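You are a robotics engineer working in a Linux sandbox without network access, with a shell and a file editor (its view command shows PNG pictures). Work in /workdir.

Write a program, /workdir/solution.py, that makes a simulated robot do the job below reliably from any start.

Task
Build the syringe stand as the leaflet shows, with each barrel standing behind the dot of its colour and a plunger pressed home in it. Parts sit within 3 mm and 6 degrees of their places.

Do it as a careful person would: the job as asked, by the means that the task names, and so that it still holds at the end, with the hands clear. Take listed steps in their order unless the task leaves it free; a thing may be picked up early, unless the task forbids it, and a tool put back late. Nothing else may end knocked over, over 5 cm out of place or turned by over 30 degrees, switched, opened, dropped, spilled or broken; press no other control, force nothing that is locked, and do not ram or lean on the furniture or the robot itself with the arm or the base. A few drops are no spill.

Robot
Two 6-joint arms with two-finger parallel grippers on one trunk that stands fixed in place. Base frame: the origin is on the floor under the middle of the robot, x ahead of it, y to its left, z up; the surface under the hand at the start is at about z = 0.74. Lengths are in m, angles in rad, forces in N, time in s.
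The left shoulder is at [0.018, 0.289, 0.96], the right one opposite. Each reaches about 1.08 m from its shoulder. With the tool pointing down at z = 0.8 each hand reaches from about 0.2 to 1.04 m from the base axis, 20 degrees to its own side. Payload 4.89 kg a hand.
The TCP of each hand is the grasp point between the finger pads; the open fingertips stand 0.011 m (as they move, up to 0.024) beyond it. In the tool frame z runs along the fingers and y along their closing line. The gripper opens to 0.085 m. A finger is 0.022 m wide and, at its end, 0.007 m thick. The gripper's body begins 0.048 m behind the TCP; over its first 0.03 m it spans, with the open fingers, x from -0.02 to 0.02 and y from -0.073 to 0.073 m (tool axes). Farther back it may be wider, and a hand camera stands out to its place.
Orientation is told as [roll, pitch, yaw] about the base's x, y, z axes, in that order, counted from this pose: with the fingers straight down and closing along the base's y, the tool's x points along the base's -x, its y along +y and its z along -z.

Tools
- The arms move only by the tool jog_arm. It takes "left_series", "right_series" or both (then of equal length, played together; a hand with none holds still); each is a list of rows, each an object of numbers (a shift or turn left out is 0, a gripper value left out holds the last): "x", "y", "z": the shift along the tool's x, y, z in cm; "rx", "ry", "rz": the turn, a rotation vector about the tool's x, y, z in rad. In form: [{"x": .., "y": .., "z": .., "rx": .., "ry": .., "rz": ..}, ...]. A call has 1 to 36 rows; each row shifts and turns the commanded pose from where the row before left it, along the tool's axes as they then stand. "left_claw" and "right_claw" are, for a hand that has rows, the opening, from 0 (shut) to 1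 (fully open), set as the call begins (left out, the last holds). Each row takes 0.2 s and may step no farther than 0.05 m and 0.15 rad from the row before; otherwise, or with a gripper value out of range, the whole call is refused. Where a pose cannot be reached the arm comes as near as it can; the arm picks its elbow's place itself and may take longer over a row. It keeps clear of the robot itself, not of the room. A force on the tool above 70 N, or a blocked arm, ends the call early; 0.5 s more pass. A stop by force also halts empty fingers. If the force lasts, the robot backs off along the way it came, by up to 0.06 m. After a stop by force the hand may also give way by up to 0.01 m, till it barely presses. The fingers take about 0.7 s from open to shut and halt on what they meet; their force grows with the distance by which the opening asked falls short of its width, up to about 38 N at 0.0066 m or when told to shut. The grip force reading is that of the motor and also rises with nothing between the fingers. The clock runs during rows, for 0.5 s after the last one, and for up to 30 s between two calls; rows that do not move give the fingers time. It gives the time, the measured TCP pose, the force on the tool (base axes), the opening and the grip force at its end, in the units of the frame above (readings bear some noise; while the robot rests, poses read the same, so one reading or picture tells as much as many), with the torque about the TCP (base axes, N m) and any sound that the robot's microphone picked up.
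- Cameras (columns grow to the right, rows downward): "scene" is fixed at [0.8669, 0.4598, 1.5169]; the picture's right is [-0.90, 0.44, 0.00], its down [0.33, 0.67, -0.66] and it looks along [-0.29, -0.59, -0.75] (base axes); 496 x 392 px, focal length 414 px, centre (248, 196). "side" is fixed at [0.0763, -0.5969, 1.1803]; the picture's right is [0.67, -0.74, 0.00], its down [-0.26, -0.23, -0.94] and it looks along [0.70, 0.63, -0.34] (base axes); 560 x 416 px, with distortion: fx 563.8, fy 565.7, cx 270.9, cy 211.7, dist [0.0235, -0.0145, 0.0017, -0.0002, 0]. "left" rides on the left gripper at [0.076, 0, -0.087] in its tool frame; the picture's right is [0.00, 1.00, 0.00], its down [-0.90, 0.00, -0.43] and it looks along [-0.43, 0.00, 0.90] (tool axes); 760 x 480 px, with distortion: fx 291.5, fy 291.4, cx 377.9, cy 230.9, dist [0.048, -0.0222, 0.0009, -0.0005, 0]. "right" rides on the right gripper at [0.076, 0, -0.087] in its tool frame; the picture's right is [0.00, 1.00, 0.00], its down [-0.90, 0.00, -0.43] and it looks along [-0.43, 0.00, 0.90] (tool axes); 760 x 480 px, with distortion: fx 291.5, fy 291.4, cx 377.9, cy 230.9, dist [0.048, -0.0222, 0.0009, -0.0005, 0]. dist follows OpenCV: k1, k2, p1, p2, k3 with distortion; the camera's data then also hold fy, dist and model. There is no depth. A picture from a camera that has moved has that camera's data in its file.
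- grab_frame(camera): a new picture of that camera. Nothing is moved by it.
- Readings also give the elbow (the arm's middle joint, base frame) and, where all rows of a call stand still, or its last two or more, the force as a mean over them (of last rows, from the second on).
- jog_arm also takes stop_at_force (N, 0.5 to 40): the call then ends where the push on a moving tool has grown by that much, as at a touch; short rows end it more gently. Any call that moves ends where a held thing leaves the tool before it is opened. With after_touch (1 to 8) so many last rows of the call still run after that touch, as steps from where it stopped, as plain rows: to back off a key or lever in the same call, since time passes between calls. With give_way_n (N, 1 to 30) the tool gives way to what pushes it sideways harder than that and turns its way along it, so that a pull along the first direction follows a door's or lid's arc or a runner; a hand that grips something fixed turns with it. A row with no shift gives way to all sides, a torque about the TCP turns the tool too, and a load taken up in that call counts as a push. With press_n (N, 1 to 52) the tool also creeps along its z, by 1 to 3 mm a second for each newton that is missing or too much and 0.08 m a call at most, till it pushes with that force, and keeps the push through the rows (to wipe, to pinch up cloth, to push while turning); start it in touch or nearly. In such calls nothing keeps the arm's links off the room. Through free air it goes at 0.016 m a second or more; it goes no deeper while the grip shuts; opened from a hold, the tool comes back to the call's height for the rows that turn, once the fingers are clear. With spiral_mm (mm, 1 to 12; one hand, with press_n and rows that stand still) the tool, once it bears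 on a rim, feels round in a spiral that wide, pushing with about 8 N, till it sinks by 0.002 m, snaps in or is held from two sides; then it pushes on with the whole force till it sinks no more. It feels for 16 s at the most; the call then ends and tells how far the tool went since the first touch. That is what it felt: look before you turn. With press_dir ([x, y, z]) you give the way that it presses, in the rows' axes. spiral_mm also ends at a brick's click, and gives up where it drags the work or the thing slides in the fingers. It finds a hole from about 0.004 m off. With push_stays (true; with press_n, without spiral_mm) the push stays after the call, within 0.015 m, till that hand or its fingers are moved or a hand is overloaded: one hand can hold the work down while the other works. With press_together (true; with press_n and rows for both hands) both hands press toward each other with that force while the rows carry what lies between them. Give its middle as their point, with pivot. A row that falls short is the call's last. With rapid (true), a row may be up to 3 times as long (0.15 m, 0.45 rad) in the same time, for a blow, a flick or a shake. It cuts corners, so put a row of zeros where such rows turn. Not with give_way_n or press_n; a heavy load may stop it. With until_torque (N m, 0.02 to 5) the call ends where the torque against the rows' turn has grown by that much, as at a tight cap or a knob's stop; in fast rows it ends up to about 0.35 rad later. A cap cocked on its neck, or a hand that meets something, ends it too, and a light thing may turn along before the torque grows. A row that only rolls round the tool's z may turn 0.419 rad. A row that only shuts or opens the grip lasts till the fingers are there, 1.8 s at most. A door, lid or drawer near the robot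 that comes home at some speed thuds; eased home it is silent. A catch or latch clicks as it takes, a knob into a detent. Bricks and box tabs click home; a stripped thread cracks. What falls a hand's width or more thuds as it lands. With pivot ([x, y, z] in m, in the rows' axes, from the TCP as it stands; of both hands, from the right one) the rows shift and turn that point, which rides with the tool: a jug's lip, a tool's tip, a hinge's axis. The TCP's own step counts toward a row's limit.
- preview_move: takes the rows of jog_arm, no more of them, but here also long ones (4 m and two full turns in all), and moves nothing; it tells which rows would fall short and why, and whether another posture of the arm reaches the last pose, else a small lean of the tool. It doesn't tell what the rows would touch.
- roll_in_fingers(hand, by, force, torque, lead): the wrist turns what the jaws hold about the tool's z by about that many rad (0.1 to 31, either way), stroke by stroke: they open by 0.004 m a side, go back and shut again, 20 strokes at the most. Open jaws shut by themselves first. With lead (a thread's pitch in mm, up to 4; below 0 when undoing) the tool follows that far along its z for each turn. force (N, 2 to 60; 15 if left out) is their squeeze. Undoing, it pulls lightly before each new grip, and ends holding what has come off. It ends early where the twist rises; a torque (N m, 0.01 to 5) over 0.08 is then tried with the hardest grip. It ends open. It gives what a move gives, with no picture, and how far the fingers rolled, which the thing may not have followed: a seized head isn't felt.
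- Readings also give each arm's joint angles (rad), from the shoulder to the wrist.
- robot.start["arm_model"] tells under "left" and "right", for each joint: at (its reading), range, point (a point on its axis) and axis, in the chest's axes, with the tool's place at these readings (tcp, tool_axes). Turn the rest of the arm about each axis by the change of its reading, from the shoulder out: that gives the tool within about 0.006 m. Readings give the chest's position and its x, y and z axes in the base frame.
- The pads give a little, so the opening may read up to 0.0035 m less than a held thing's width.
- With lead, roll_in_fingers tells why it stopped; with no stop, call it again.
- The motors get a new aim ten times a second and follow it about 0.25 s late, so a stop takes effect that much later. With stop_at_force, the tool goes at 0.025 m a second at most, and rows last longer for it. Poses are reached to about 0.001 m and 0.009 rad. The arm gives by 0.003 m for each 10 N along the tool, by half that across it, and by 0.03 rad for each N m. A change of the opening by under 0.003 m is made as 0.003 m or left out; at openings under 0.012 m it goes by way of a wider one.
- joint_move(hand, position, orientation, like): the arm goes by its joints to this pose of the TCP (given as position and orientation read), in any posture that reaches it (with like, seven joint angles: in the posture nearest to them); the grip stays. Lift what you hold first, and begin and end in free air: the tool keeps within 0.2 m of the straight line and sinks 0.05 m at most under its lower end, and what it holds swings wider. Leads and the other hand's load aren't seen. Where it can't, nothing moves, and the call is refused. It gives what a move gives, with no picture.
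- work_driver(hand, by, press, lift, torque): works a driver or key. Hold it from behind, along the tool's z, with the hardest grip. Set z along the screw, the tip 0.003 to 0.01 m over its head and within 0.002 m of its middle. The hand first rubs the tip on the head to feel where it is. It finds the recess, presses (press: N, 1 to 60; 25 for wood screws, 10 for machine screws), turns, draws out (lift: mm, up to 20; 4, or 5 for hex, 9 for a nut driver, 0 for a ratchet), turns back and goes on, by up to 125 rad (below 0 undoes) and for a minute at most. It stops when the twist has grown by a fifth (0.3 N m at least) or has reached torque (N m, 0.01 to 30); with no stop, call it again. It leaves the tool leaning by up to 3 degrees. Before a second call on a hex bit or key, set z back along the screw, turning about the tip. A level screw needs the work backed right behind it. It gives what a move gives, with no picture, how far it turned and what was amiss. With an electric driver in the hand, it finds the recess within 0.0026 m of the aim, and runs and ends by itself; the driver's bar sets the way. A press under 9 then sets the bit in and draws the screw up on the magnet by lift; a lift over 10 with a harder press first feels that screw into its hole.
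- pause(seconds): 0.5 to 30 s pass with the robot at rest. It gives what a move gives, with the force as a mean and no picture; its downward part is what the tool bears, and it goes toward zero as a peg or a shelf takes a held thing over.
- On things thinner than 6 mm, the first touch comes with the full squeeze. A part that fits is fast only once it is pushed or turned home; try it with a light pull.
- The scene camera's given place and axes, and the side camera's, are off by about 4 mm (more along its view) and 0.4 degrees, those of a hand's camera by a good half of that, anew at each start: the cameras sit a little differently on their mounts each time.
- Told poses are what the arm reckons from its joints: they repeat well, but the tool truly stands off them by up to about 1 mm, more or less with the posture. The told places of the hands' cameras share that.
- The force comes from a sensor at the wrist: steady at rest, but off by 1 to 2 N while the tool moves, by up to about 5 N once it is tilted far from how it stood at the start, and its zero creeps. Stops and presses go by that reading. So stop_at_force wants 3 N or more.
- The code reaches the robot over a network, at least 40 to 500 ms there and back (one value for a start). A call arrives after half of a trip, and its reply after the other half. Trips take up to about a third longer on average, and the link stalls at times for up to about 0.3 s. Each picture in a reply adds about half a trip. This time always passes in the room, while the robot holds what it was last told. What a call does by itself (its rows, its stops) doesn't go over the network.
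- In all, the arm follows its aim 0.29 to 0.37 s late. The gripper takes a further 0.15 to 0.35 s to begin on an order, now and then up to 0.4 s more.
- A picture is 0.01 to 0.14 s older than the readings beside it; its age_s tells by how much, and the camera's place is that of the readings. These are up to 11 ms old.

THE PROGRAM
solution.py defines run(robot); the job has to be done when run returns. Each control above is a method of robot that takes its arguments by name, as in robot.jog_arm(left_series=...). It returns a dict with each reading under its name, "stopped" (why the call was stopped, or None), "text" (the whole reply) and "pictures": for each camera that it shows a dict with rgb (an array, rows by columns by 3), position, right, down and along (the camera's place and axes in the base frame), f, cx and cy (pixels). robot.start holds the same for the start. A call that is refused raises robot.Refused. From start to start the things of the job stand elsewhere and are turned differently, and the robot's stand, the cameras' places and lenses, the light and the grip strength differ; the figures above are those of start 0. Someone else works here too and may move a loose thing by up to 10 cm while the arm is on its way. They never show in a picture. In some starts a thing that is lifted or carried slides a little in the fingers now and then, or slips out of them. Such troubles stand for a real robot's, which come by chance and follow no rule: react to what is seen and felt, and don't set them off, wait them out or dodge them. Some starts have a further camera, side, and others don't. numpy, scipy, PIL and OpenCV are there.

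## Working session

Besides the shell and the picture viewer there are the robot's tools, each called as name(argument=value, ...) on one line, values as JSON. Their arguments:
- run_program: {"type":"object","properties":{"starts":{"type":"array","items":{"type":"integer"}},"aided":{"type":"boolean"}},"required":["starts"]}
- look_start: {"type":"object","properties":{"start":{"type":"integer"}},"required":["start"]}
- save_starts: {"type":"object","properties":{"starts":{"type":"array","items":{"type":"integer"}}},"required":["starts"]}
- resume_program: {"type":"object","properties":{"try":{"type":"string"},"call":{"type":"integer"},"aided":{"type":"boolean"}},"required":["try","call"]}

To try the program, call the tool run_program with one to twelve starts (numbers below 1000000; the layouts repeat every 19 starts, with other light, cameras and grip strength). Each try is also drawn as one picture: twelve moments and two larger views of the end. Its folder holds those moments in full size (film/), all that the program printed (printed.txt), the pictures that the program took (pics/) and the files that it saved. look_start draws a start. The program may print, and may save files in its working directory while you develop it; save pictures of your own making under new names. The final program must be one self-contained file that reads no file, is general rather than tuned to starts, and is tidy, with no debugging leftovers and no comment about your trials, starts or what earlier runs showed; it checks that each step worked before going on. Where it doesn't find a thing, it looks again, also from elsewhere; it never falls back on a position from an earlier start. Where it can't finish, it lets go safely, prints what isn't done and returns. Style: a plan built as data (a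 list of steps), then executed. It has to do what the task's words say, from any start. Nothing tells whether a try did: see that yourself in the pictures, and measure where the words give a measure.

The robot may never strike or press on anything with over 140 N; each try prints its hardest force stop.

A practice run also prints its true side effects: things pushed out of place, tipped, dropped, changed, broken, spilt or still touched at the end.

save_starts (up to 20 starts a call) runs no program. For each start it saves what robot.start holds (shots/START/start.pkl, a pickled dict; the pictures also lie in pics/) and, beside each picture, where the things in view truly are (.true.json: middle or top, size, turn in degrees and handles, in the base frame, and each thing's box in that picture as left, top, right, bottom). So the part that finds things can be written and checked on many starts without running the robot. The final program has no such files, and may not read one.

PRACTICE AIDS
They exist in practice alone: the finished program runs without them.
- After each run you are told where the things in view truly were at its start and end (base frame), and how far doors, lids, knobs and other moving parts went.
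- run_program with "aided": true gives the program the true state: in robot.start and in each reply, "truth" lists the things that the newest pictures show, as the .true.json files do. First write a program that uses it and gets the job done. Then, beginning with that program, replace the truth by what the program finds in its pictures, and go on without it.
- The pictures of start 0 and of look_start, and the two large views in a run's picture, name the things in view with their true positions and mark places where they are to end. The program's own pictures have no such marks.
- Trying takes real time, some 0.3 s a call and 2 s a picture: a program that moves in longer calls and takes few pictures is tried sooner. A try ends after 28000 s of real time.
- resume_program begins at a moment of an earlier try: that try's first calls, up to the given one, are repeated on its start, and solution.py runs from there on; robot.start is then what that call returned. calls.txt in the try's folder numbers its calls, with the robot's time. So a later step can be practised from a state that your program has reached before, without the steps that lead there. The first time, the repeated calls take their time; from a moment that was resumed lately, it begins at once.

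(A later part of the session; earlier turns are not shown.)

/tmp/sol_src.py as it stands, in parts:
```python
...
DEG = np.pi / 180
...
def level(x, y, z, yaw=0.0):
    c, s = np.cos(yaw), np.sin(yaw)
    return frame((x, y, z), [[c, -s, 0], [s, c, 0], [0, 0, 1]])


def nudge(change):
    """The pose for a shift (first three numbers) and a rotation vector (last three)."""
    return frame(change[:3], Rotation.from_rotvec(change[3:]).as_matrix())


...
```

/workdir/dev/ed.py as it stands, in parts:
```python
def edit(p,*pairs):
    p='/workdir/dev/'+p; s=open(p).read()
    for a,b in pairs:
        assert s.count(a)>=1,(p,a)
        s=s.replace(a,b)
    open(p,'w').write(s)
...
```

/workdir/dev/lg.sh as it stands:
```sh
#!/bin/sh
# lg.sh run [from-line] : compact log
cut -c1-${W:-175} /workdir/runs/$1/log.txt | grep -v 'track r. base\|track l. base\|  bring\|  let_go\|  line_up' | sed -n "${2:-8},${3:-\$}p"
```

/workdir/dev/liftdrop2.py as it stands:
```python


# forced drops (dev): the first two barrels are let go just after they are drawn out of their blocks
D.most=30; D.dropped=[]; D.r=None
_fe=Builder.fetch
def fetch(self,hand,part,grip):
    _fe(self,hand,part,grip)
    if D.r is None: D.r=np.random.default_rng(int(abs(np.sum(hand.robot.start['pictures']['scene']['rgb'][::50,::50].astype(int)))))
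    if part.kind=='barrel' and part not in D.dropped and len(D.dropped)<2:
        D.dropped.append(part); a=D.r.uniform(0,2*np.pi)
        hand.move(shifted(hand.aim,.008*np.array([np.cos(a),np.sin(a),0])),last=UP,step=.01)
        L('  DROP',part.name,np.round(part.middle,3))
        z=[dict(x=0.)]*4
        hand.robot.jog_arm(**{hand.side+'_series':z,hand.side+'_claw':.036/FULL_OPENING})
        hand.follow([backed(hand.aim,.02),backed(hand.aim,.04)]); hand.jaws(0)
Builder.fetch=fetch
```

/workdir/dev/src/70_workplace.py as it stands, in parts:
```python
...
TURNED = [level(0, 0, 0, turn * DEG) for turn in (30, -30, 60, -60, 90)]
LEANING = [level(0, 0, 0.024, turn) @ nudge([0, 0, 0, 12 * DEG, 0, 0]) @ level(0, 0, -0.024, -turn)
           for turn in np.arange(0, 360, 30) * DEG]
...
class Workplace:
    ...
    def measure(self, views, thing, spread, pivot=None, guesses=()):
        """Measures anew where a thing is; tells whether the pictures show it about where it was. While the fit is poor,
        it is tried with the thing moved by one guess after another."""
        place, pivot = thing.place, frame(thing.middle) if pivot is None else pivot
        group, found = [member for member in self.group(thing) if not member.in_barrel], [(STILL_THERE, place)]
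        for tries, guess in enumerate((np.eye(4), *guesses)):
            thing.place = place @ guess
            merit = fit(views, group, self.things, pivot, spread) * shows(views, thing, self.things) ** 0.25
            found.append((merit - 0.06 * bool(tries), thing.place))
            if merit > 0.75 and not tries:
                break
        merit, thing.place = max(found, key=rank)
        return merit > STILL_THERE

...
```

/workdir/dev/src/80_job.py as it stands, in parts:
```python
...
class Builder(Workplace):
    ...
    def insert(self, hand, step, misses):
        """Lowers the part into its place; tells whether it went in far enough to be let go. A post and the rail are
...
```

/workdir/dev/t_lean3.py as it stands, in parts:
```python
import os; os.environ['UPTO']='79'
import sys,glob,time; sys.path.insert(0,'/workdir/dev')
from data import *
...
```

```bash
cd /workdir/dev && cat > /tmp/e.py <<'E'
import sys; sys.path.insert(0,'/workdir/dev')
from ed import edit
edit('src/70_workplace.py',
('level(0, 0, 0.024, turn) @ nudge([0, 0, 0, 12 * DEG, 0, 0])','level(0, 0, 0.026, turn) @ nudge([0, 0, 0, 13 * DEG, 0, 0])'),
('''tells whether the pictures show it about where it was. While the fit is poor,
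        it is tried with the thing moved by one guess after another."""''','''tells whether the pictures show it about where it was. If the fit is poor,
        it is also tried with the thing moved by each of the guesses."""'''))
E
python /tmp/e.py; python t_lean3.py; sed -n 210,245p src/70_workplace.py; ./build.sh dev/liftdrop2.py
```

```text
050_start3140 121 build_in/take_hold red barrel True from 0 lean 13.7/13/14 [ 2.9  1.4 -1.1] 3.2s
050_start3140 201 build_in/close_views green barrel True from 0 lean 13.3/13/13 [ 1.   1.9 -0.1] 3.2s
050_start3140 206 build_in/take_hold green barrel True from 13 lean 13.4/13/13 [ 1.2  3.6 -1.8] 0.2s
050_start3141 236 build_in/close_views yellow barrel True from 0 lean 12.6/13/13 [ 0.4 -1.6 -1. ] 3.2s
050_start3141 242 build_in/take_hold yellow barrel True from 12 lean 14.2/13/13 [ 0.8 -0.7 -2.1] 0.2s
050_start3142 123 build_in/take_hold red barrel True from 0 lean 13.9/13/14 [-1.2 -0.9 -0.4] 3.3s
050_start3142 213 build_in/close_views green barrel True from 0 lean 12.9/13/13 [ 1.3  0.4 -0.5] 3.1s
050_start3142 218 build_in/take_hold green barrel True from 12 lean 13.4/13/13 [ 0.5  1.7 -2.2] 0.2s
                hand.jaws(FULL_OPENING)
            views.append(hand.look())
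        return views

    def measure(self, views, thing, spread, pivot=None, guesses=()):
        """Measures anew where a thing is; tells whether the pictures show it about where it was. If the fit is poor,
        it is also tried with the thing moved by each of the guesses."""
        place, pivot = thing.place, frame(thing.middle) if pivot is None else pivot
        group, found = [member for member in self.group(thing) if not member.in_barrel], [(STILL_THERE, place)]
        for tries, guess in enumerate((np.eye(4), *guesses)):
            thing.place = place @ guess
            merit = fit(views, group, self.things, pivot, spread) * shows(views, thing, self.things) ** 0.25
            found.append((merit - 0.06 * bool(tries), thing.place))
            if merit > 0.75 and not tries:
                break
        merit, thing.place = max(found, key=rank)
        return merit > STILL_THERE

    def measure_standing(self, views, part):
        """The same for a part in a block or in the stand, with the play that it has there. One that is found within
        the measuring error of its seat's height is counted as sitting right down."""
        if part.in_barrel:
            return covers_bore(views, part, self.things)
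        lean, turn = (0.4 if part.kind == "rail" else 1.5) * DEG, {"barrel": 7, "rail": 0.5}.get(part.kind, 0) * DEG
        spread = np.array([0.0007, 0.0007, 0.002 if part.holder is self.base else 0.0005, lean, lean, turn])
        pivot = part.pose @ frame(min(0.03, LENGTH[part.kind] / 2) * UP)
        guesses = TURNED if part.holder is self.base else TURNED + LEANING
        found = self.measure(views, part, spread, pivot, guesses if part.kind == "barrel" else ())
        x, y, z = part.place[:3, 3]
        if part.holder is self.base and z < SEATED[part.kind] + 0.003:
            part.place = frame((x, y, SEATED[part.kind]), part.place[:3, :3])
            if part.kind == "rail" and lean_of(part.place) < 1.5 * DEG:
                part.place = level(x, y, SEATED["rail"], yaw_of(part.place))
        return found

    def track(self, views, thing, spread=None):
```

run_program(starts=[3132,3133,3137,3143,3144,3145], aided=true)

```text
start 3132: the program ran to its end; ended at 1179 s after 463 calls; force stops 0; side effects: none; picture: runs/051_start3132/film.png
truly, at the start (base frame, m): syringe stand base middle [0.732, -0.03, 0.758], turned 105.0 degrees; stand post middle [0.629, 0.171, 0.797], turned -82.0 degrees; stand post middle [0.569, -0.28, 0.797], turned -98.0 degrees; stand rail middle [0.565, -0.041, 0.757], turned -102.0 degrees; syringe barrel middle [0.619, -0.312, 0.805], turned -8.0 degrees; syringe barrel middle [0.729, 0.21, 0.805], turned -82.0 degrees; syringe barrel middle [0.675, -0.27, 0.805], turned -98.0 degrees; syringe barrel middle [0.686, 0.154, 0.805], turned 8.0 degrees; syringe plunger middle [0.668, -0.32, 0.794], turned -98.0 degrees; syringe plunger middle [0.736, 0.16, 0.794], turned -82.0 degrees; syringe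 plunger middle [0.626, -0.263, 0.794], turned -98.0 degrees; syringe plunger middle [0.68, 0.203, 0.794], turned -82.0 degrees; drying block middle [0.62, -0.287, 0.758], turned -98.0 degrees; drying block middle [0.681, 0.178, 0.758], turned -82.0 degrees; rail rest middle [0.565, -0.041, 0.746], turned -102.0 degrees
truly, at the end (base frame, m): syringe stand base middle [0.732, -0.03, 0.758], turned 105.0 degrees; stand post middle [0.693, 0.075, 0.797], turned -75.0 degrees; stand post middle [0.753, -0.141, 0.797], turned -90.0 degrees; stand rail middle [0.723, -0.032, 0.823], turned -74.0 degrees; syringe barrel middle [0.741, -0.099, 0.805], turned 106.0 degrees; syringe barrel middle [0.729, -0.055, 0.805], turned -73.0 degrees; syringe barrel middle [0.716, -0.011, 0.805], turned -75.0 degrees; syringe barrel middle [0.704, 0.034, 0.805], turned -76.0 degrees; syringe plunger middle [0.741, -0.099, 0.83], turned -46.0 degrees; syringe plunger middle [0.704, 0.034, 0.83], turned -86.0 degrees; syringe plunger middle [0.729, -0.055, 0.83], turned -108.0 degrees; syringe plunger middle [0.716, -0.011, 0.83], turned -91.0 degrees; drying block middle [0.621, -0.287, 0.758], turned -98.0 degrees
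Setback while trying to build in the red barrel: the red barrel has slipped out.
The stand is built.
VERDICT True po1.7 po0.7 ra0.9 ba1.0/1 ba0.9/2 ba0.9/0 ba0.7/-1 pl0.9 pl0.8 pl0.8 pl0.5

start 3133: the program ran to its end; ended at 1072 s after 456 calls; force stops 0; side effects: none; picture: runs/051_start3133/film.png
truly, at the start (base frame, m): syringe stand base middle [0.745, -0.131, 0.758], turned 68.0 degrees; stand post middle [0.694, 0.101, 0.797], turned -50.0 degrees; stand post middle [0.666, -0.351, 0.797], turned -104.0 degrees; stand rail middle [0.559, -0.123, 0.757], turned -101.0 degrees; syringe barrel middle [0.713, -0.388, 0.805], turned -14.0 degrees; syringe barrel middle [0.758, 0.187, 0.805], turned -50.0 degrees; syringe barrel middle [0.773, -0.352, 0.805], turned -104.0 degrees; syringe barrel middle [0.751, 0.116, 0.805], turned 40.0 degrees; syringe plunger middle [0.761, -0.4, 0.794], turned -104.0 degrees; syringe plunger middle [0.79, 0.148, 0.794], turned -50.0 degrees; syringe plunger middle [0.725, -0.34, 0.794], turned -104.0 degrees; syringe plunger middle [0.719, 0.155, 0.794], turned -50.0 degrees; drying block middle [0.717, -0.364, 0.758], turned -104.0 degrees; drying block middle [0.734, 0.134, 0.758], turned -50.0 degrees; rail rest middle [0.559, -0.123, 0.746], turned -101.0 degrees
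truly, at the end (base frame, m): syringe stand base middle [0.745, -0.131, 0.758], turned 68.0 degrees; stand post middle [0.778, -0.024, 0.797], turned -53.0 degrees; stand post middle [0.693, -0.231, 0.797], turned -82.0 degrees; stand rail middle [0.735, -0.128, 0.823], turned -112.0 degrees; syringe barrel middle [0.709, -0.191, 0.805], turned -112.0 degrees; syringe barrel middle [0.727, -0.149, 0.805], turned -111.0 degrees; syringe barrel middle [0.744, -0.106, 0.805], turned -112.0 degrees; syringe barrel middle [0.761, -0.064, 0.805], turned 68.0 degrees; syringe plunger middle [0.709, -0.191, 0.83], turned -82.0 degrees; syringe plunger middle [0.761, -0.064, 0.83], turned -85.0 degrees; syringe plunger middle [0.727, -0.149, 0.83], turned -100.0 degrees; syringe plunger middle [0.744, -0.106, 0.83], turned -83.0 degrees; rail rest middle [0.557, -0.123, 0.746], turned -101.0 degrees
Setback while trying to build in the blue barrel: the blue barrel has slipped out.
Setback while trying to build in the red barrel: the red barrel has slipped out.
The stand is built.
VERDICT True po0.8 po0.7 ra1.0 ba1.0/0 ba0.7/1 ba0.6/0 ba1.1/0 pl0.9 pl0.5 pl0.4 pl1.0

start 3137: the program ran to its end; ended at 1317 s after 496 calls; force stops 0; side effects: none; picture: runs/051_start3137/film.png
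truly, at the start (base frame, m): syringe stand base middle [0.826, 0.055, 0.758], turned -75.0 degrees; stand post middle [0.626, 0.28, 0.797], turned -79.0 degrees; stand post middle [0.72, -0.18, 0.797], turned -116.0 degrees; stand rail middle [0.626, 0.055, 0.757], turned -82.0 degrees; syringe barrel middle [0.757, -0.227, 0.805], turned -26.0 degrees; syringe barrel middle [0.723, 0.325, 0.805], turned -79.0 degrees; syringe barrel middle [0.824, -0.204, 0.805], turned -116.0 degrees; syringe barrel middle [0.684, 0.266, 0.805], turned 11.0 degrees; syringe plunger middle [0.802, -0.249, 0.794], turned -116.0 degrees; syringe plunger middle [0.733, 0.276, 0.794], turned -79.0 degrees; syringe plunger middle [0.78, -0.182, 0.794], turned -116.0 degrees; syringe plunger middle [0.674, 0.315, 0.794], turned -79.0 degrees; drying block middle [0.677, 0.29, 0.758], turned -79.0 degrees; drying block middle [0.767, -0.203, 0.758], turned -116.0 degrees; rail rest middle [0.626, 0.055, 0.746], turned -82.0 degrees
truly, at the end (base frame, m): syringe stand base middle [0.826, 0.055, 0.758], turned -75.0 degrees; stand post middle [0.808, 0.166, 0.797], turned -106.0 degrees; stand post middle [0.864, -0.051, 0.797], turned -106.0 degrees; stand rail middle [0.836, 0.058, 0.823], turned -76.0 degrees; syringe barrel middle [0.819, 0.125, 0.805], turned 102.0 degrees; syringe barrel middle [0.83, 0.08, 0.805], turned -76.0 degrees; syringe barrel middle [0.842, 0.036, 0.805], turned -76.0 degrees; syringe barrel middle [0.853, -0.009, 0.805], turned 106.0 degrees; syringe plunger middle [0.853, -0.009, 0.83], turned -91.0 degrees; syringe plunger middle [0.819, 0.125, 0.83], turned -102.0 degrees; syringe plunger middle [0.842, 0.036, 0.83], turned -103.0 degrees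; syringe plunger middle [0.83, 0.08, 0.83], turned -64.0 degrees; drying block middle [0.677, 0.29, 0.758], turned -79.0 degrees
Setback while trying to build in the red barrel: the red barrel has slipped out.
Setback while trying to build in the blue barrel: the blue barrel has slipped out.
Setback while trying to build in the blue barrel: the blue barrel is not where it was.
The stand is built.
VERDICT True po1.4 po0.8 ra0.5 ba1.5/-3 ba0.6/-1 ba0.9/-1 ba0.7/1 pl1.4 pl0.4 pl0.8 pl0.6

start 3143: the program ran to its end; ended at 2024 s after 685 calls; force stops 0; side effects: none; picture: runs/051_start3143/film.png
truly, at the start (base frame, m): syringe stand base middle [0.658, 0.07, 0.758], turned -81.0 degrees; stand post middle [0.621, 0.293, 0.797], turned -98.0 degrees; stand post middle [0.551, -0.238, 0.797], turned -66.0 degrees; stand rail middle [0.53, 0.061, 0.757], turned -83.0 degrees; syringe barrel middle [0.611, -0.239, 0.805], turned 24.0 degrees; syringe barrel middle [0.728, 0.303, 0.805], turned -98.0 degrees; syringe barrel middle [0.636, -0.173, 0.805], turned -66.0 degrees; syringe barrel middle [0.671, 0.26, 0.805], turned -8.0 degrees; syringe plunger middle [0.656, -0.218, 0.794], turned -66.0 degrees; syringe plunger middle [0.721, 0.253, 0.794], turned -98.0 degrees; syringe plunger middle [0.59, -0.193, 0.794], turned -66.0 degrees; syringe plunger middle [0.678, 0.31, 0.794], turned -98.0 degrees; drying block middle [0.673, 0.285, 0.758], turned -98.0 degrees; drying block middle [0.599, -0.217, 0.758], turned -66.0 degrees; rail rest middle [0.53, 0.061, 0.746], turned -83.0 degrees; kitchen roll middle [1.01, 0.57, 0.855], turned -90.0 degrees
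truly, at the end (base frame, m): syringe stand base middle [0.658, 0.07, 0.758], turned -81.0 degrees; stand post middle [0.65, 0.182, 0.797], turned -96.0 degrees; stand post middle [0.685, -0.039, 0.797], turned -66.0 degrees; stand rail middle [0.667, 0.072, 0.823], turned -81.0 degrees; syringe barrel middle [0.17, 0.005, 0.057], turned 41.0 degrees; syringe barrel middle [0.664, 0.094, 0.805], turned -77.0 degrees; syringe barrel middle [0.671, 0.049, 0.805], turned -82.0 degrees; syringe barrel middle [0.679, 0.004, 0.805], turned -82.0 degrees; syringe plunger middle [0.679, 0.004, 0.83], turned -59.0 degrees; syringe plunger middle [0.721, 0.254, 0.794], turned -98.0 degrees; syringe plunger middle [0.671, 0.049, 0.83], turned -57.0 degrees; syringe plunger middle [0.664, 0.094, 0.83], turned -109.0 degrees; drying block middle [0.599, -0.217, 0.758], turned -66.0 degrees; drying block middle [0.673, 0.286, 0.758], turned -98.0 degrees
Setback while trying to build in the red barrel: the red barrel cannot be made out in the hand.
Setback while trying to build in the red barrel: there is no free way for the left hand.
Setback while trying to build in the red barrel: there is no free way for the left hand.
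Setback while trying to build in the red barrel: there is no free way for the left hand.
Setback while trying to build in the red barrel: there is no free way for the left hand.
Setback while trying to build in the red barrel: the red barrel is not where it was.
Setback while trying to build in the red barrel: there is no free way for the left hand.
Setback while trying to build in the red barrel: there is no free way for the left hand.
Setback while trying to build in the red barrel: the red barrel is not where it was.
Setback while trying to build in the red barrel: the red barrel is not where it was.
Setback while trying to build in the red barrel: the red barrel is not where it was.
Setback while trying to build in the red barrel: the red barrel is not where it was.
Setback while trying to build in the red barrel: there is no free way for the left hand.
Setback while trying to build in the red barrel: the red barrel is not where it was.
Not done: build in the red barrel, inspect the base, square the blue barrel, square the red barrel, square the yellow barrel, square the green barrel, build in the plunger, press the plunger.
VERDICT False po0.5 po0.5 ra1.0 ba46.2/4 ba0.6/4 ba0.7/-1 ba0.8/-1 pl46.2 pl0.5 pl0.6 pl0.7

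start 3144: the program ran to its end; ended at 1302 s after 488 calls; force stops 0; side effects: none; picture: runs/051_start3144/film.png
truly, at the start (base frame, m): syringe stand base middle [0.89, -0.096, 0.758], turned 88.0 degrees; stand post middle [0.739, 0.142, 0.797], turned -78.0 degrees; stand post middle [0.731, -0.364, 0.797], turned -56.0 degrees; stand rail middle [0.742, -0.054, 0.757], turned -69.0 degrees; syringe barrel middle [0.79, -0.355, 0.805], turned 34.0 degrees; syringe barrel middle [0.835, 0.187, 0.805], turned -78.0 degrees; syringe barrel middle [0.804, -0.286, 0.805], turned -56.0 degrees; syringe barrel middle [0.796, 0.128, 0.805], turned 12.0 degrees; syringe plunger middle [0.831, -0.327, 0.794], turned -56.0 degrees; syringe plunger middle [0.845, 0.138, 0.794], turned -78.0 degrees; syringe plunger middle [0.762, -0.314, 0.794], turned -56.0 degrees; syringe plunger middle [0.786, 0.177, 0.794], turned -78.0 degrees; drying block middle [0.774, -0.336, 0.758], turned -56.0 degrees; drying block middle [0.789, 0.152, 0.758], turned -78.0 degrees; rail rest middle [0.742, -0.054, 0.746], turned -69.0 degrees
truly, at the end (base frame, m): syringe stand base middle [0.89, -0.096, 0.758], turned 88.0 degrees; stand post middle [0.884, 0.016, 0.797], turned -75.0 degrees; stand post middle [0.877, -0.208, 0.797], turned -46.0 degrees; stand rail middle [0.88, -0.096, 0.823], turned 88.0 degrees; syringe barrel middle [0.879, -0.165, 0.805], turned -89.0 degrees; syringe barrel middle [0.88, -0.119, 0.805], turned -92.0 degrees; syringe barrel middle [0.881, -0.073, 0.805], turned -93.0 degrees; syringe barrel middle [0.882, -0.027, 0.805], turned -90.0 degrees; syringe plunger middle [0.879, -0.165, 0.83], turned -68.0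 degrees; syringe plunger middle [0.882, -0.027, 0.83], turned -77.0 degrees; syringe plunger middle [0.88, -0.119, 0.83], turned -62.0 degrees; syringe plunger middle [0.881, -0.073, 0.83], turned -109.0 degrees
Setback while trying to build in the red barrel: the red barrel has slipped out.
Setback while trying to build in the blue barrel: the blue barrel has slipped out.
The stand is built.
VERDICT True po1.0 po0.4 ra0.3 ba1.5/3 ba1.0/0 ba0.6/-1 ba0.7/2 pl1.5 pl0.9 pl0.5 pl0.6

start 3145: the program ran to its end; ended at 1144 s after 465 calls; force stops 0; side effects: none; picture: runs/051_start3145/film.png
truly, at the start (base frame, m): syringe stand base middle [0.771, -0.027, 0.758], turned -89.0 degrees; stand post middle [0.771, 0.216, 0.797], turned -81.0 degrees; stand post middle [0.671, -0.28, 0.797], turned -92.0 degrees; stand rail middle [0.645, 0.048, 0.757], turned -88.0 degrees; syringe barrel middle [0.724, -0.307, 0.805], turned -2.0 degrees; syringe barrel middle [0.869, 0.258, 0.805], turned -81.0 degrees; syringe barrel middle [0.776, -0.258, 0.805], turned -92.0 degrees; syringe barrel middle [0.828, 0.2, 0.805], turned 9.0 degrees; syringe plunger middle [0.774, -0.308, 0.794], turned -92.0 degrees; syringe plunger middle [0.877, 0.208, 0.794], turned -81.0 degrees; syringe plunger middle [0.726, -0.257, 0.794], turned -92.0 degrees; syringe plunger middle [0.82, 0.249, 0.794], turned -81.0 degrees; drying block middle [0.723, -0.282, 0.758], turned -92.0 degrees; rail rest middle [0.645, 0.048, 0.746], turned -88.0 degrees; drying block middle [0.822, 0.224, 0.758], turned -81.0 degrees
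truly, at the end (base frame, m): syringe stand base middle [0.771, -0.027, 0.758], turned -89.0 degrees; stand post middle [0.778, 0.085, 0.797], turned -103.0 degrees; stand post middle [0.784, -0.139, 0.797], turned -89.0 degrees; stand rail middle [0.781, -0.027, 0.823], turned -88.0 degrees; syringe barrel middle [0.779, 0.042, 0.805], turned 91.0 degrees; syringe barrel middle [0.78, -0.004, 0.805], turned -88.0 degrees; syringe barrel middle [0.782, -0.05, 0.805], turned -89.0 degrees; syringe barrel middle [0.783, -0.096, 0.805], turned 90.0 degrees; syringe plunger middle [0.783, -0.096, 0.83], turned -80.0 degrees; syringe plunger middle [0.779, 0.042, 0.83], turned -71.0 degrees; syringe plunger middle [0.782, -0.05, 0.83], turned -103.0 degrees; syringe plunger middle [0.78, -0.004, 0.83], turned -68.0 degrees
Setback while trying to build in the red barrel: the red barrel has slipped out.
Setback while trying to build in the blue barrel: the blue barrel has slipped out.
Setback while trying to build in the blue barrel: the blue barrel is not where it was.
The stand is built.
VERDICT True po1.1 po1.1 ra0.2 ba1.0/0 ba0.8/1 ba0.8/0 ba1.0/-1 pl0.8 pl0.7 pl0.7 pl0.9
```

```bash
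cd /workdir && grep -n "DROP" runs/051_start3143/log.txt; W=190 dev/lg.sh 051_start3143 60 175 | grep -v "track lrlr"
```

```text
76: 291.7 117   DROP blue barrel [0.675 0.27  0.851]
99: 358.3 146   DROP red barrel [ 0.615 -0.231  0.851]
 304.5 124     track r base q 0.91 c 0.94 err  -0.5   0.7  -1.2 dyaw 0.1  
 304.5 124     track l base q 0.83 c 0.84 err  -0.7   0.2  -0.9 dyaw 0.2  
 304.5 124     track lr rail q 0.84 c 0.87 err   0.0   0.2  -1.1 rel   0.8  -0.1  -0.1 dyaw 0.2 lean 0.1/0  
 304.5 124     load 12 q [0.63 0.94 0.53 0.89 0.57 0.88 0.84 0.94] moved 30.8 14.1 err  -1.1   1.1  -0.5 rel  -0.3   0.9   0.5 dyaw 12.5 lean 14.3/15 op 0.0167 mid 1.1
 312.1 128     load 12 q [0.84 0.89 0.84 0.89 0.82 0.89 0.81 0.89] moved 0.4 0.8 err  -0.4   0.4  -0.7 rel   0.7   0.6  -0.1 dyaw 12.0 lean 0.9/1 op 0.0167 mid 1.0
 321.3 129       * 34 (left hand): F  [3.0, 0.3, -0.3] [0.6784, 0.0041, 0.8524]
 321.3 131     load 12 q [0.83 0.89 0.84 0.89 0.87 0.88 0.77 0.89] moved 1.0 0.6 err  -0.7   0.4  -0.4 rel   0.4   0.2  -0.5 dyaw 11.7 lean 0.4/1 op 0.0167 mid 1.0
 321.3 131   insert True 0.676 0.004 0.853 r1 t64 h-51 height 8.0
 327.8 135     track lr blue barrel q 0.90 c 0.89 err  -0.9   0.3  -0.0 rel  -0.0  -0.1  -0.3 dyaw -1.2 lean 0.2/0 skew -3.3 
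 327.8 135 == build in the red barrel -0.069
 327.8 135   fetch right 0.605 -0.242 0.832 r0 t35 h32 ahead 12.0
 343.6 139     track r block q 0.87 c 0.94 err  -0.5   1.0  -0.3 dyaw 0.3  
 349.4 142     track r block q 0.77 c 0.95 err  -0.7   1.0  -0.5 dyaw 0.3  
 349.4 142     track rr red barrel q 0.92 c 0.93 err  -0.2   1.3  -0.9 dyaw 0.7 lean 0.0/0  
 354.8 144   fetched op 0.0172
 358.3 146   DROP red barrel [ 0.615 -0.231  0.851]
 373.2 152       * 1 (right hand): the held thing left the tool; the commanded pose is now the measured one  [1.9, 1.3, 0.3] [0.4794, 0.0916, 1.0823]
 374.3 153       *  thud [2.0, 1.5, 0.6] [0.4794, 0.0916, 1.0823]
 374.3 153     watch 0.479 0.091 1.083 r0 t40 h15
 374.3 155     track l base q 0.94 c 0.94 err  -0.7   0.6   0.2 dyaw 0.2  
 374.3 155     track r base q 0.89 c 0.79 err  -0.7   0.4  -0.0 dyaw 0.0  
 374.3 155     track rl rail q 0.91 c 0.98 err  -0.7  -0.0  -0.3 rel  -0.0  -0.4  -0.3 dyaw 0.2 lean 0.1/0  
 374.3 155 !!!! measure_load the red barrel cannot be made out in the hand fits [0.41 0.41 0.04]
 374.3 155   recover
 389.3 158   take_stock
 402.3 166     lines 0.13 [0.641 0.203 0.749] [0.99 0.16 0.  ] 0.25 [0.618 0.139 0.792] [-0.27  0.34  0.9 ]
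 414.3 170     lines 0.02 [0.602 0.176 0.749] [-0.63 -0.78  0.  ] 0.54 [0.611 0.131 0.799] [ 0.54  0.25 -0.8 ]
 414.3 170     loose 0.11
 414.3 170     loose 0.20
 414.3 170     lines 0.08 [ 0.666 -0.177  0.749] [-0.42  0.91  0.  ] 0.09 [ 0.665 -0.174  0.75 ] [-0.41  0.89  0.18]
 414.3 170   sought red barrel LOST [0.678 0.004 0.804] [0.17 0.28 0.19 0.31 0.32 0.24]
 435.8 178     lines 0.13 [0.644 0.204 0.749] [-0.99 -0.16  0.  ] 0.16 [0.62  0.137 0.785] [ 0.3  -0.35 -0.88]
 452.4 182     lines 0.02 [0.601 0.158 0.749] [0.16 0.99 0.  ] 0.54 [0.61  0.132 0.798] [-0.57 -0.22  0.8 ]
 452.4 182     loose 0.33
 452.4 182     loose 0.17
 452.4 182     lines 0.08 [0.693 0.162 0.749] [-0.18  0.98  0.  ] 0.08 [0.692 0.16  0.751] [-0.14  0.97  0.18]
 452.4 182   sought red barrel LOST [0.678 0.004 0.804] [0.29 0.3  0.31 0.22 0.22 0.24]
 469.3 186     lines 0.33 [0.718 0.017 0.749] [-0.16  0.99  0.  ] 0.36 [0.713 0.02  0.768] [-0.21  0.94  0.26]
 479.2 190     lines 0.36 [0.716 0.023 0.749] [ 0.19 -0.98  0.  ] 0.36 [0.715 0.024 0.755] [-0.16  0.99 -0.03]
 479.2 190     loose 0.55
 479.2 190     loose 0.34
 479.2 190     lines 0.30 [0.71  0.062 0.749] [-0.04  1.    0.  ] 0.32 [0.708 0.062 0.761] [ 0.01 -0.94  0.35]
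 491.0 194     lines 0.35 [0.705 0.096 0.749] [-0.21  0.98  0.  ] 0.34 [0.703 0.099 0.753] [ 0.17 -0.97  0.18]
 491.0 194     loose 0.36
 491.0 194     loose 0.33
 491.0 194   sought red barrel err  23.7  30.0 -56.0 rel  24.2  29.9 -55.0 dyaw -88.6 lean 90.0/0 [0.703 0.034 0.749] [0.44 0.49 0.14 0.55 0.53 0.33]
 491.0 194 == build in the red barrel -0.069
 491.0 194   push_free
 491.0 194     push [0.703 0.034 0.749] left 0.707 0.110 0.769 r0 t-20 h8 [ 0.014 -0.097  0.   ]
 512.6 196     track l red barrel q 0.91 c 0.27 err  21.9  27.9 -55.9 rel  22.3  27.8 -54.9 dyaw -87.7 lean 90.0/0  
 515.4 197 !!!! travel there is no free way for the left hand fits [0.33 0.91 0.27]
 515.4 197   recover
 527.5 200   take_stock
 540.2 208 == build in the yellow barrel -0.023
 540.2 208   fetch left 0.720 0.305 0.835 r0 t40 h-8 ahead 12.0
 549.5 211     track l block q 0.94 c 0.94 err  -0.9   0.8   0.1 dyaw -0.4  
 555.0 214     track l block q 0.93 c 0.91 err  -1.6   0.8  -0.0 dyaw -0.3  
 555.0 214     track ll yellow barrel q 0.93 c 0.77 err  -1.0   1.0  -0.2 rel  -0.4   0.9   0.8 dyaw -1.4 lean 0.6/0  
 560.4 216   fetched op 0.0172
 573.9 220     watch 0.712 -0.083 1.085 r-0 t40 h105
 573.9 222     track r base q 0.88 c 0.74 err  -0.4   0.4  -1.2 dyaw 0.1  
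 573.9 222     track l base q 0.93 c 0.94 err  -0.7   0.5  -0.1 dyaw 0.2  
 573.9 222     track lr rail q 0.89 c 0.95 err  -0.8   0.1  -0.2 rel  -0.1  -0.4  -0.2 dyaw 0.4 lean 0.1/0  
 573.9 222     load 12 q [0.87 0.91 0.85 0.91 0.85 0.91 0.85 0.91] moved 1.4 1.1 err  -1.2   0.5   0.1 rel  -0.5   0.0   0.2 dyaw -0.9 lean 0.7/0 op 0.0172 mid 1.0
 581.4 226     load 12 q [0.88 0.94 0.88 0.94 0.87 0.94 0.89 0.94] moved 0.5 0.4 err  -1.3   0.2   0.4 rel  -0.5  -0.3   0.4 dyaw -0.6 lean 0.3/0 op 0.0172 mid 0.8
 589.1 227   insert True 0.655 0.093 0.857 r-0 t39 h9 height 20.4
 594.6 231     track lr yellow barrel q 0.96 c 0.89 err  -0.8   1.1   0.0 rel  -0.1   0.5  -0.0 dyaw -1.0 lean 0.6/0 skew -1.1 
 594.6 231 == build in the green barrel 0.023
 594.6 231   fetch right 0.628 -0.176 0.837 r0 t40 h24 ahead 12.0
 609.6 235     track r block q 0.91 c 0.92 err  -1.5   0.6   0.1 dyaw 0.4  
 615.1 238     track r block q 0.91 c 0.94 err  -1.9   0.6   0.1 dyaw 0.4  
 615.1 238     track rr green barrel q 0.84 c 0.92 err  -1.7   1.1  -0.3 rel  -1.0   0.6  -0.3 dyaw 0.8 lean 0.3/0  
 620.6 240   fetched op 0.0172
 634.0 244     watch 0.621 0.228 1.083 r0 t40 h-75
 634.0 246     track l base q 0.96 c 0.72 err  -0.7   0.7   0.2 dyaw 0.1  
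 634.0 246     track r base q 0.88 c 0.94 err  -0.5   0.8  -0.3 dyaw 0.1  
 634.0 246     track rl rail q 0.90 c 0.91 err  -0.5   0.2  -0.6 rel  -0.1  -0.6  -0.3 dyaw 0.3 lean 0.0/0  
 634.0 246     load 12 q [0.89 0.86 0.9  0.87 0.91 0.87 0.89 0.86] moved 1.8 0.5 err  -0.5   1.7   0.3 rel  -0.0   0.9   0.6 dyaw 0.2 lean 0.6/1 op 0.0172 mid 0.9
 641.6 250     load 12 q [0.84 0.86 0.84 0.86 0.84 0.86 0.84 0.86] moved 0.8 0.4 err  -0.8   1.0   0.3 rel  -0.2   0.1   0.5 dyaw 0.8 lean 0.5/0 op 0.0172 mid 0.8
 649.5 251   insert True 0.663 0.047 0.857 r-0 t39 h9 height 18.5
 654.8 255     track rl green barrel q 0.79 c 0.90 err  -0.1   0.7   0.0 rel   0.5  -0.2   0.0 dyaw -1.5 lean 0.6/0 skew 0.4 
 654.8 255 == build in the red barrel -0.069
 654.8 255   push_free
 654.8 255     push [0.701 0.032 0.749] left 0.708 0.108 0.767 r-30 t0 h-81 [ 0.016 -0.097  0.   ]
 684.8 258     track l red barrel q 0.77 c 0.46 err  22.4  24.3 -55.6 rel  23.0  23.3 -55.6 dyaw 89.1 lean 90.0/0  
 687.6 259 !!!! travel there is no free way for the left hand fits [0.9  0.77 0.46]
 687.6 259   recover
 696.4 261   take_stock
 709.2 269 == build in the red barrel -0.069
 709.2 269   push_free
 709.2 269     push [0.701 0.028 0.749] left 0.712 0.111 0.769 r0 t-35 h36 [ 0.01  -0.097  0.   ]
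 733.4 271     track l red barrel q 0.77 c 0.33 err  20.6  21.0 -55.5 rel  21.0  20.9 -54.9 dyaw -88.0 lean 90.0/0  
 735.1 272 !!!! travel there is no free way for the left hand fits [0.99 0.77 0.33]
 735.1 272   recover
 745.6 274   take_stock
 758.4 282 == build in the red barrel -0.069
```

```bash
cd /workdir && cp -r dev/src dev/src_051 && sed -n 60,120p dev/src/10_geometry.py; sed -n 140,260p dev/src/20_shapes.py; cat dev/src/40_camera.py; sed -n 1,60p dev/src/45_fit.py
```

```text
    return np.arctan2(pose[1, 0], pose[0, 0])


def lean_of(pose):
    return np.arccos(np.clip(pose[2, 2], -1, 1))


def wrap(angle, period=2 * np.pi):
    return (angle + period / 2) % period - period / 2


def apart(a, b):
    return np.linalg.norm(a[:3, 3] - b[:3, 3])


def turn_between(a, b):
    return np.arccos(np.clip((np.trace(a[:3, :3].T @ b[:3, :3]) - 1) / 2, -1, 1))


def tool_pose(position, angles):
    return frame(position, Rotation.from_euler("xyz", angles).as_matrix() @ FINGERS_DOWN)


def tool_angles(pose):
    axes = pose[:3, :3] @ FINGERS_DOWN
    return np.array([np.arctan2(axes[2, 1], axes[2, 2]), -np.arcsin(np.clip(axes[2, 0], -1, 1)), yaw_of(axes)])


def aimed(point, tilt, heading, ahead):
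    """The tool leans by tilt toward the heading, and the point lies so far ahead of the TCP."""
    return backed(tool_pose(point, (0, -tilt, heading)), ahead)


def between(a, b, step, turn):
    """Poses from a (left out) to b; the wrist never turns through its rear, where its joint ends."""
    start, end = tool_angles(a), tool_angles(b)
    count = max(1, int(np.ceil(max(apart(a, b) / step, np.abs(end - start).sum() / turn) - 1e-6)))
    return [tool_pose(a[:3, 3] + (b[:3, 3] - a[:3, 3]) * k, start + (end - start) * k)
            for k in np.arange(1, count + 1) / count]


def along(corners, step, turn):
    return [pose for a, b in zip(corners, corners[1:]) for pose in between(a, b, step, turn)]


def spaced(low, high, step):
    return np.linspace(low, high, max(2, int(np.ceil((high - low) / step)) + 1))


def grid(xs, ys, zs):
    return np.array(list(itertools.product(xs, ys, zs)))


def rank(option):
    """The cost or merit by which an option is ranked."""
    return option[0]




# -------------------------------------------------------------------------------- the hand's shape

FULL_OPENING = 0.0853
FINGERTIP = 0.024                   # beyond the TCP, with the jaws nearly shut


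def link(start, end, half_width, half_thickness):
    """A bar between two points (y, z) of the tool's middle plane."""
    (y0, z0), (y1, z1) = start, end
    pose = nudge([0, (y0 + y1) / 2, (z0 + z1) / 2, np.arctan2(y0 - y1, z1 - z0), 0, 0])
    return Solid(pose, np.array([half_width, half_thickness, np.hypot(y1 - y0, z1 - z0) / 2 + half_thickness * 0.8]))


@lru_cache(64)
def hand_solids(opening):
    """The half of the gripper on the side of +y, in the tool frame; the other half mirrors it."""
    pad = opening / 2
    swing = pad - 0.0057
    joint = (0.0132 + swing, -0.0775 + np.sqrt(0.0575 ** 2 - swing ** 2))
    z = joint[1] + 0.0335
    crank = 0.67 - 0.8 * opening / FULL_OPENING
    return [box((-0.011, 0.011), (pad, pad + 0.008), (z - 0.0265, z + 0.011)),
            box((-0.0075, 0.0075), (pad + 0.006, pad + 0.0135), (z - 0.03, z + 0.005)),
            box((-0.0135, 0.0135), (pad + 0.002, pad + 0.030), (z - 0.046, z - 0.030)),
            link((0.0132, -0.0775), joint, 0.0185, 0.006),
            link((0.0306 + 0.0318 * np.cos(crank), -0.0835 + 0.0318 * np.sin(crank)), (pad + 0.0255, z - 0.039),
                 0.0145, 0.0065),
            box((-0.015, 0.015), (0, 0.024), (-0.075, -0.048)),
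            box((-0.015, 0.015), (0, 0.056), (-0.098, -0.062)),
            box((-0.038, 0.038), (0, 0.038), (-0.30, -0.095)),
            box((-0.056, -0.03), (0, 0.014), (-0.12, -0.08)),
            Solid(nudge([0.082, 0, -0.0995, 0, -25.5 * DEG, 0]), np.array([0.0135, 0.0135, 0.0125])),
            box((0.035, 0.07), (0, 0.006), (-0.13, -0.105))]


def gripper_solids(pose, opening):
    """The fingers and the palm, which the hand's own camera sees."""
    return [Solid(pose @ level(0, 0, 0, turn) @ half.pose, half.half)
            for half in hand_solids(round(opening, 3))[:7] for turn in (0, np.pi)]


def rod_solid(start, end, radius):
    axes = Rotation.align_vectors([end - start], [UP])[0].as_matrix()
    return Solid(frame((start + end) / 2, axes), np.array([radius, radius, np.linalg.norm(end - start) / 2]), True)


def box_gap(points, solids):
    """The least distance from the points to the boxes round the solids; below zero inside."""
    if not len(points):
        return np.inf
    poses, halves = np.array([s.pose for s in solids]), np.array([s.half for s in solids])
    beyond = np.abs((points[None] - poses[:, None, :3, 3]) @ poses[:, :3, :3]) - halves[:, None]
    return (np.linalg.norm(np.maximum(beyond, 0), axis=2) + np.minimum(beyond.max(axis=2), 0)).min()


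def touch(one, other):
    return min(box_gap(carry(a.pose, skin(a.kind)), b.solids) for a, b in ((one, other), (other, one))) < 0.005


def lowest(pose, solids):
    rows, halves = pose[2] @ np.array([s.pose for s in solids]), np.array([s.half for s in solids])
    return (rows[:, 3] - (np.abs(rows[:, :3]) * halves).sum(axis=1)).min()


def hand_low(pose, opening, load=()):
    """The height of the lowest point of the hand and its load."""
    half = hand_solids(round(opening, 3))
    return min(lowest(pose, half + list(load)), lowest(pose * (1, -1, 1, 1), half))


def rod_gap(points, start, end):
    share = np.clip((points - start) @ (end - start) / ((end - start) @ (end - start)), 0, 1)
    return np.linalg.norm(points - start - share[:, None] * (end - start), axis=1).min()


class Arm:
    """The build of one arm: how far it reaches and where its wrist and forearm then lie."""

    def __init__(self, model, chest):
        point, axis = np.array(model["point"]) + chest, np.array(model["axis"])
        across = axis[1]
        in_plane = point - np.outer(point @ across, across)
        self.shoulder = point[0]
        self.upper, self.fore = np.linalg.norm(in_plane[3] - in_plane[1]), np.linalg.norm(in_plane[4] - in_plane[3])
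        self.aside = (point[5] - point[0]) @ across
        self.wrist = abs((point[6] - point[5]) @ axis[5])
        self.tool = abs((np.array(model["tcp"]) + chest - point[5]) @ axis[6])

    def posture(self, pose):
        """The reach to spare at this tool pose (below zero: out of reach), and the links as (start, end, radius)."""
        centre = pose[:3, 3] - self.tool * pose[:3, 2]
        out = centre - self.shoulder
        distance = np.hypot(out[0], out[1])
        if distance < 0.24:
            return -1.0, []
        heading = np.arctan2(out[1], out[0]) - np.arcsin(self.aside / distance)
        across = np.array([-np.sin(heading), np.cos(heading), 0])
        forward = np.cross(pose[:3, 2], across)
        yaw = tool_angles(pose)[2]
        if np.linalg.norm(forward) < 0.45 or max(abs(yaw - heading), abs(yaw)) > 160 * DEG:
            return -1.0, []
        forward /= np.linalg.norm(forward)
        bend = centre - self.wrist * forward
        end = bend - self.aside * across
        span = np.linalg.norm(end - self.shoulder)
        spare = min(self.upper + self.fore - span, span - 0.25)
        if spare < 0:
            return spare, []
        toward = (end - self.shoulder) / span
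        foot = (self.upper ** 2 - self.fore ** 2 + span ** 2) / (2 * span)
        elbow = self.shoulder + foot * toward + np.sqrt(max(self.upper ** 2 - foot ** 2, 0)) * np.cross(toward, across)
        return spare, [(centre + 0.02 * forward, bend - 0.02 * forward, 0.045),
                       (bend, end - 0.15 * self.aside * across, 0.045), (end, elbow, 0.045)]


# -------------------------------------------------------------------------------- pictures

# Colours as tones (see View.tones) less those of the table, which cancels the light: the middle and the width of each.
TONES = {
    "table": ((0, 0, 0), (0.05, 0.06, 0.2)),
    "base": ((-0.14, -0.55, -0.25), (0.11, 0.17, 0.4)),
    "block": ((-0.41, -0.03, -0.4), (0.09, 0.06, 0.35)),
    "rail": ((0.1, -0.75, -1.25), (0.17, 0.3, 0.4)),
    "leaflet": ((-0.31, -0.11, 0.1), (0.07, 0.06, 0.35)),
    "post": ((0.2, -0.95, -1.3), (0.18, 0.38, 0.55)),
    "plunger": ((-0.3, -0.04, -0.15), (0.1, 0.07, 0.6)),
    "red": ((1.5, -0.1, -1.2), (0.5, 0.4, 0.7)),
    "yellow": ((-0.08, -1.8, -0.6), (0.15, 0.5, 0.45)),
    "green": ((-1.5, -0.45, -1.0), (0.55, 0.25, 0.6)),
    "blue": ((-0.35, 1.45, -1.2), (0.6, 0.5, 0.7)),
}
# How some of them show besides: in full light, in deep shade, or where a lamp glares on them.
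OTHER_TONES = {
    "table": (((-0.02, -0.03, 0.4), (0.05, 0.07, 0.2)), ((0.12, 0.06, -0.35), (0.05, 0.06, 0.15)),
              ((0.27, 0.12, -0.6), (0.06, 0.06, 0.15))),
    "base": (((-0.12, -0.33, 0.0), (0.07, 0.07, 0.2)),),
    "block": (((-0.41, -0.07, -0.05), (0.06, 0.05, 0.15)),),
    "rail": (((0.02, -0.38, -0.75), (0.08, 0.08, 0.2)), ((-0.15, -0.2, -0.42), (0.07, 0.04, 0.16))),
    "post": (((0.42, -1.0, -1.7), (0.12, 0.25, 0.3)),),
}


def camera_pose(picture):
    axes = np.column_stack([picture["right"], picture["down"], picture["along"]])
    return frame(picture["position"], Rotation.from_matrix(axes).as_matrix())


def first_hit(eye, rays, solids, swell=0.0):
    """For each ray from the eye, the multiple of it at which it first meets one of the solids."""
    nearest = np.full(len(rays), np.inf)
    for solid in solids:
        half = np.maximum(solid.half + swell, 1e-4)
        start = (eye - solid.pose[:3, 3]) @ solid.pose[:3, :3] / half
        way = rays @ solid.pose[:3, :3] / half + 1e-9
        enter, leave = (-np.sign(way) - start) / way, (np.sign(way) - start) / way
        if solid.round:
            a, b = (way[:, :2] ** 2).sum(axis=1), way[:, :2] @ start[:2]
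            root = np.sqrt(np.maximum(b ** 2 - a * (start[:2] @ start[:2] - 1), 0))
            enter[:, :2], leave[:, :2] = ((-b - root) / a)[:, None], ((-b + root) / a)[:, None]
        enter, leave = enter.max(axis=1), leave.min(axis=1)
        nearest = np.where((enter < leave) & (enter > 0), np.minimum(nearest, enter), nearest)
    return nearest


class View:
    """A picture from a hand camera, freed of distortion, with the parts of the robot that may show in it."""

    def __init__(self, picture, hand, robot_solids):
        self.hand, self.told, self.robot_solids = hand, camera_pose(picture), robot_solids
        self.correction = np.eye(4)
        self.focal = np.array([picture["f"], picture.get("fy", picture["f"])])
        self.centre = np.array([picture["cx"], picture["cy"]]) - 0.5
        self.size = np.array(picture["rgb"].shape[1::-1])
        lens = np.array([[self.focal[0], 0, self.centre[0]], [0, self.focal[1], self.centre[1]], [0, 0, 1]])
        maps = cv2.initUndistortRectifyMap(lens, np.array(picture.get("dist", np.zeros(5)), float), None, lens,
                                           tuple(map(int, self.size)), cv2.CV_32FC1)
        self.rgb = cv2.remap(np.float32(picture["rgb"]), *maps, cv2.INTER_CUBIC, borderMode=cv2.BORDER_REPLICATE)

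    @property
    def pose(self):
        return self.correction @ shifted(self.told, self.hand.arm_error) @ self.hand.mount_error

    @property
    def eye(self):
        return self.pose[:3, 3]

    @cached_property
    def tones(self):
        """For each pixel the logarithms of red over green, of blue over green and of the brightness."""
        logs = np.log(cv2.GaussianBlur(self.rgb, (0, 0), 0.8).clip(0) + 6)
        return np.dstack([logs[..., 0] - logs[..., 1], logs[..., 2] - logs[..., 1], logs.mean(axis=2)])

    def likeness(self, colour, pixels):
        """From 0 to 1: how well the pixels agree with a colour."""
        looks = np.float32([TONES[colour], *OTHER_TONES.get(colour, ())])
        tones, hue = look_up(self.tones, pixels) - self.hand.table_tone, looks[0, 0, :2]
        if colour in COLOURS:       # these may show much stronger
            tones[..., :2] /= np.maximum(tones[..., :2] @ hue / (hue @ hue), 1)[..., None]
        distance = np.min([(((tones - middle) / width) ** 2).sum(axis=-1) for middle, width in looks], axis=0)
        return 1 / (1 + (distance / 4) ** 3)

    def project(self, points):
        local = carry(inverse(self.pose), points)
        return local[..., :2] / np.maximum(local[..., 2:], 1e-3) * self.focal + self.centre

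    def inside(self, pixels):
        return ((pixels >= 6) & (pixels <= self.size - 7)).all(axis=-1)

    def sees(self, points, solids):
        """Which of the points lie in the picture, hidden neither by the solids nor by the robot."""
        rays = points - self.eye
        return (self.inside(self.project(points)) & (first_hit(self.eye, rays, solids, -0.0003) > 0.998)
                & (first_hit(self.eye, rays, self.robot_solids, 0.0005) > 1))

    def depths(self, solids, swell=0.0):
        """A picture, at a quarter of the size, of how far along the view the solids lie."""
        pixels = np.dstack(np.meshgrid(*(np.arange(0, n, 4) for n in self.size)))
        rays = np.dstack([(pixels - self.centre) / self.focal, np.ones(pixels.shape[:2])])
        rays = rays.reshape(-1, 3) @ self.pose[:3, :3].T
        return np.float32(np.minimum(first_hit(self.eye, rays, solids, swell), 2).reshape(pixels.shape[:2]))

    def streaks(self):
        """A picture that is 1 on narrow things which stand out from what is round them."""
        round_about = cv2.medianBlur(np.uint8(self.rgb.clip(0, 255)), 2 * int(5.5 / max(0.15, self.eye[2] - TABLE)) + 1)
        ratio = (cv2.GaussianBlur(self.rgb, (0, 0), 0.8).clip(0) + 6) / (np.float32(round_about) + 6)
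        return np.minimum(np.linalg.norm(np.log(ratio), axis=2) / 0.25, 1) ** 2


def look_up(image, pixels):
    """The image's values at the pixels, for an array of pixels of any shape."""
    flat = np.float32(pixels).reshape(-1, 2)
    padded = np.resize(flat, (len(flat) // 1000 + 1, 1000, 2))
    values = cv2.remap(image, padded, None, cv2.INTER_LINEAR, borderMode=cv2.BORDER_REPLICATE)
    return values.reshape(-1, *image.shape[2:])[:len(flat)].reshape(*pixels.shape[:-1], *image.shape[2:])


# -------------------------------------------------------------------------------- fitting edges

RODS = ("post", "barrel", "plunger")
CLEAR_EDGE = 0.08                   # change of colour per pixel, as a share of the brightness
MODEL_ERROR = 0.0004
MOUNT_SPREAD = np.array([0.003] * 3 + [0.3 * DEG] * 3)


def circle(centre, radius, across):
    turns = np.linspace(0, 2 * np.pi, max(12, int((radius + across) / 0.0006)), endpoint=False)
    cos, sin = np.cos(turns), np.sin(turns)
    return np.c_[radius * cos, across * sin, 0 * cos] + centre, np.c_[-radius * sin, across * cos, 0 * cos]


def line(start, end, step):
    count = max(1, int(np.linalg.norm(end - start) / step))
    return start + np.outer((np.arange(count) + 0.5) / count, end - start), np.tile(end - start, (count, 1))


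@lru_cache(None)
def creases(kind):
    """Points on the fixed edges of a thing, and their directions. Edges that lie in the table's shade are left out."""
    edges = [circle((x, y, z), radius, radius) for x, y, z, radius in RINGS.get(kind, ())]
    for solid in SOLIDS[kind]:
        a, b, c = solid.half
        if solid.round:
            edges += [circle(carry(solid.pose, (0, 0, z)), a * k, b * k) for z, k in ((-c, 1), (c, solid.flare))]
            continue
        corners = carry(solid.pose, grid((-a, a), (-b, b), (-c, c)))
        for one, other in itertools.combinations(range(8), 2):
            start, end = corners[one], corners[other]
            shaded = kind in ("base", "block", "rest") and max(start[2], end[2]) < 0.001
            if one ^ other in (1, 2, 4) and np.linalg.norm(end - start) > 0.007 and not shaded:
                edges.append(line(start, end, 0.012 if kind == "leaflet" else 0.004))
    return tuple(np.vstack(column) for column in zip(*edges))


def outline(thing, eye):
    """The edges that the thing shows to the eye, were nothing in the way. Of round parts only the silhouette counts."""
    local_eye, edges = carry(inverse(thing.pose), eye), [creases(thing.kind)]
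    for solid in SOLIDS[thing.kind]:
        radius, _, half = solid.half
        if solid.round and half > 0.002:
            to_tangent = np.arccos(min(1, radius / np.hypot(*local_eye[:2])))
            for turn in np.arctan2(local_eye[1], local_eye[0]) + np.array([-to_tangent, to_tangent]):
                out = radius * np.array([np.cos(turn), np.sin(turn), 0])
                edges.append(line(*carry(solid.pose, [out - half * UP, out * solid.flare + half * UP]), 0.003))
    points, directions = (np.vstack(column) for column in zip(*edges))
    if thing.kind in RODS:
        across = np.cross(points - local_eye, directions)
        across *= 0.0008 / np.linalg.norm(across, axis=1, keepdims=True)
        free = [np.isinf(first_hit(local_eye, points + k * across - local_eye, SOLIDS[thing.kind])) for k in (-1, 1)]
        points, directions = points[free[0] | free[1]], directions[free[0] | free[1]]
    return carry(thing.pose, points), directions @ thing.pose[:3, :3].T


def edge_samples(view, group, scene, offsets):
    """For the visible edge points of a group of things: the points, how their pixels move across the edge when they
    move in space, and the change of colour at these offsets (pixels) across the edge."""
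    points, directions = (np.vstack(column) for column in zip(*(outline(thing, view.eye) for thing in group)))
```

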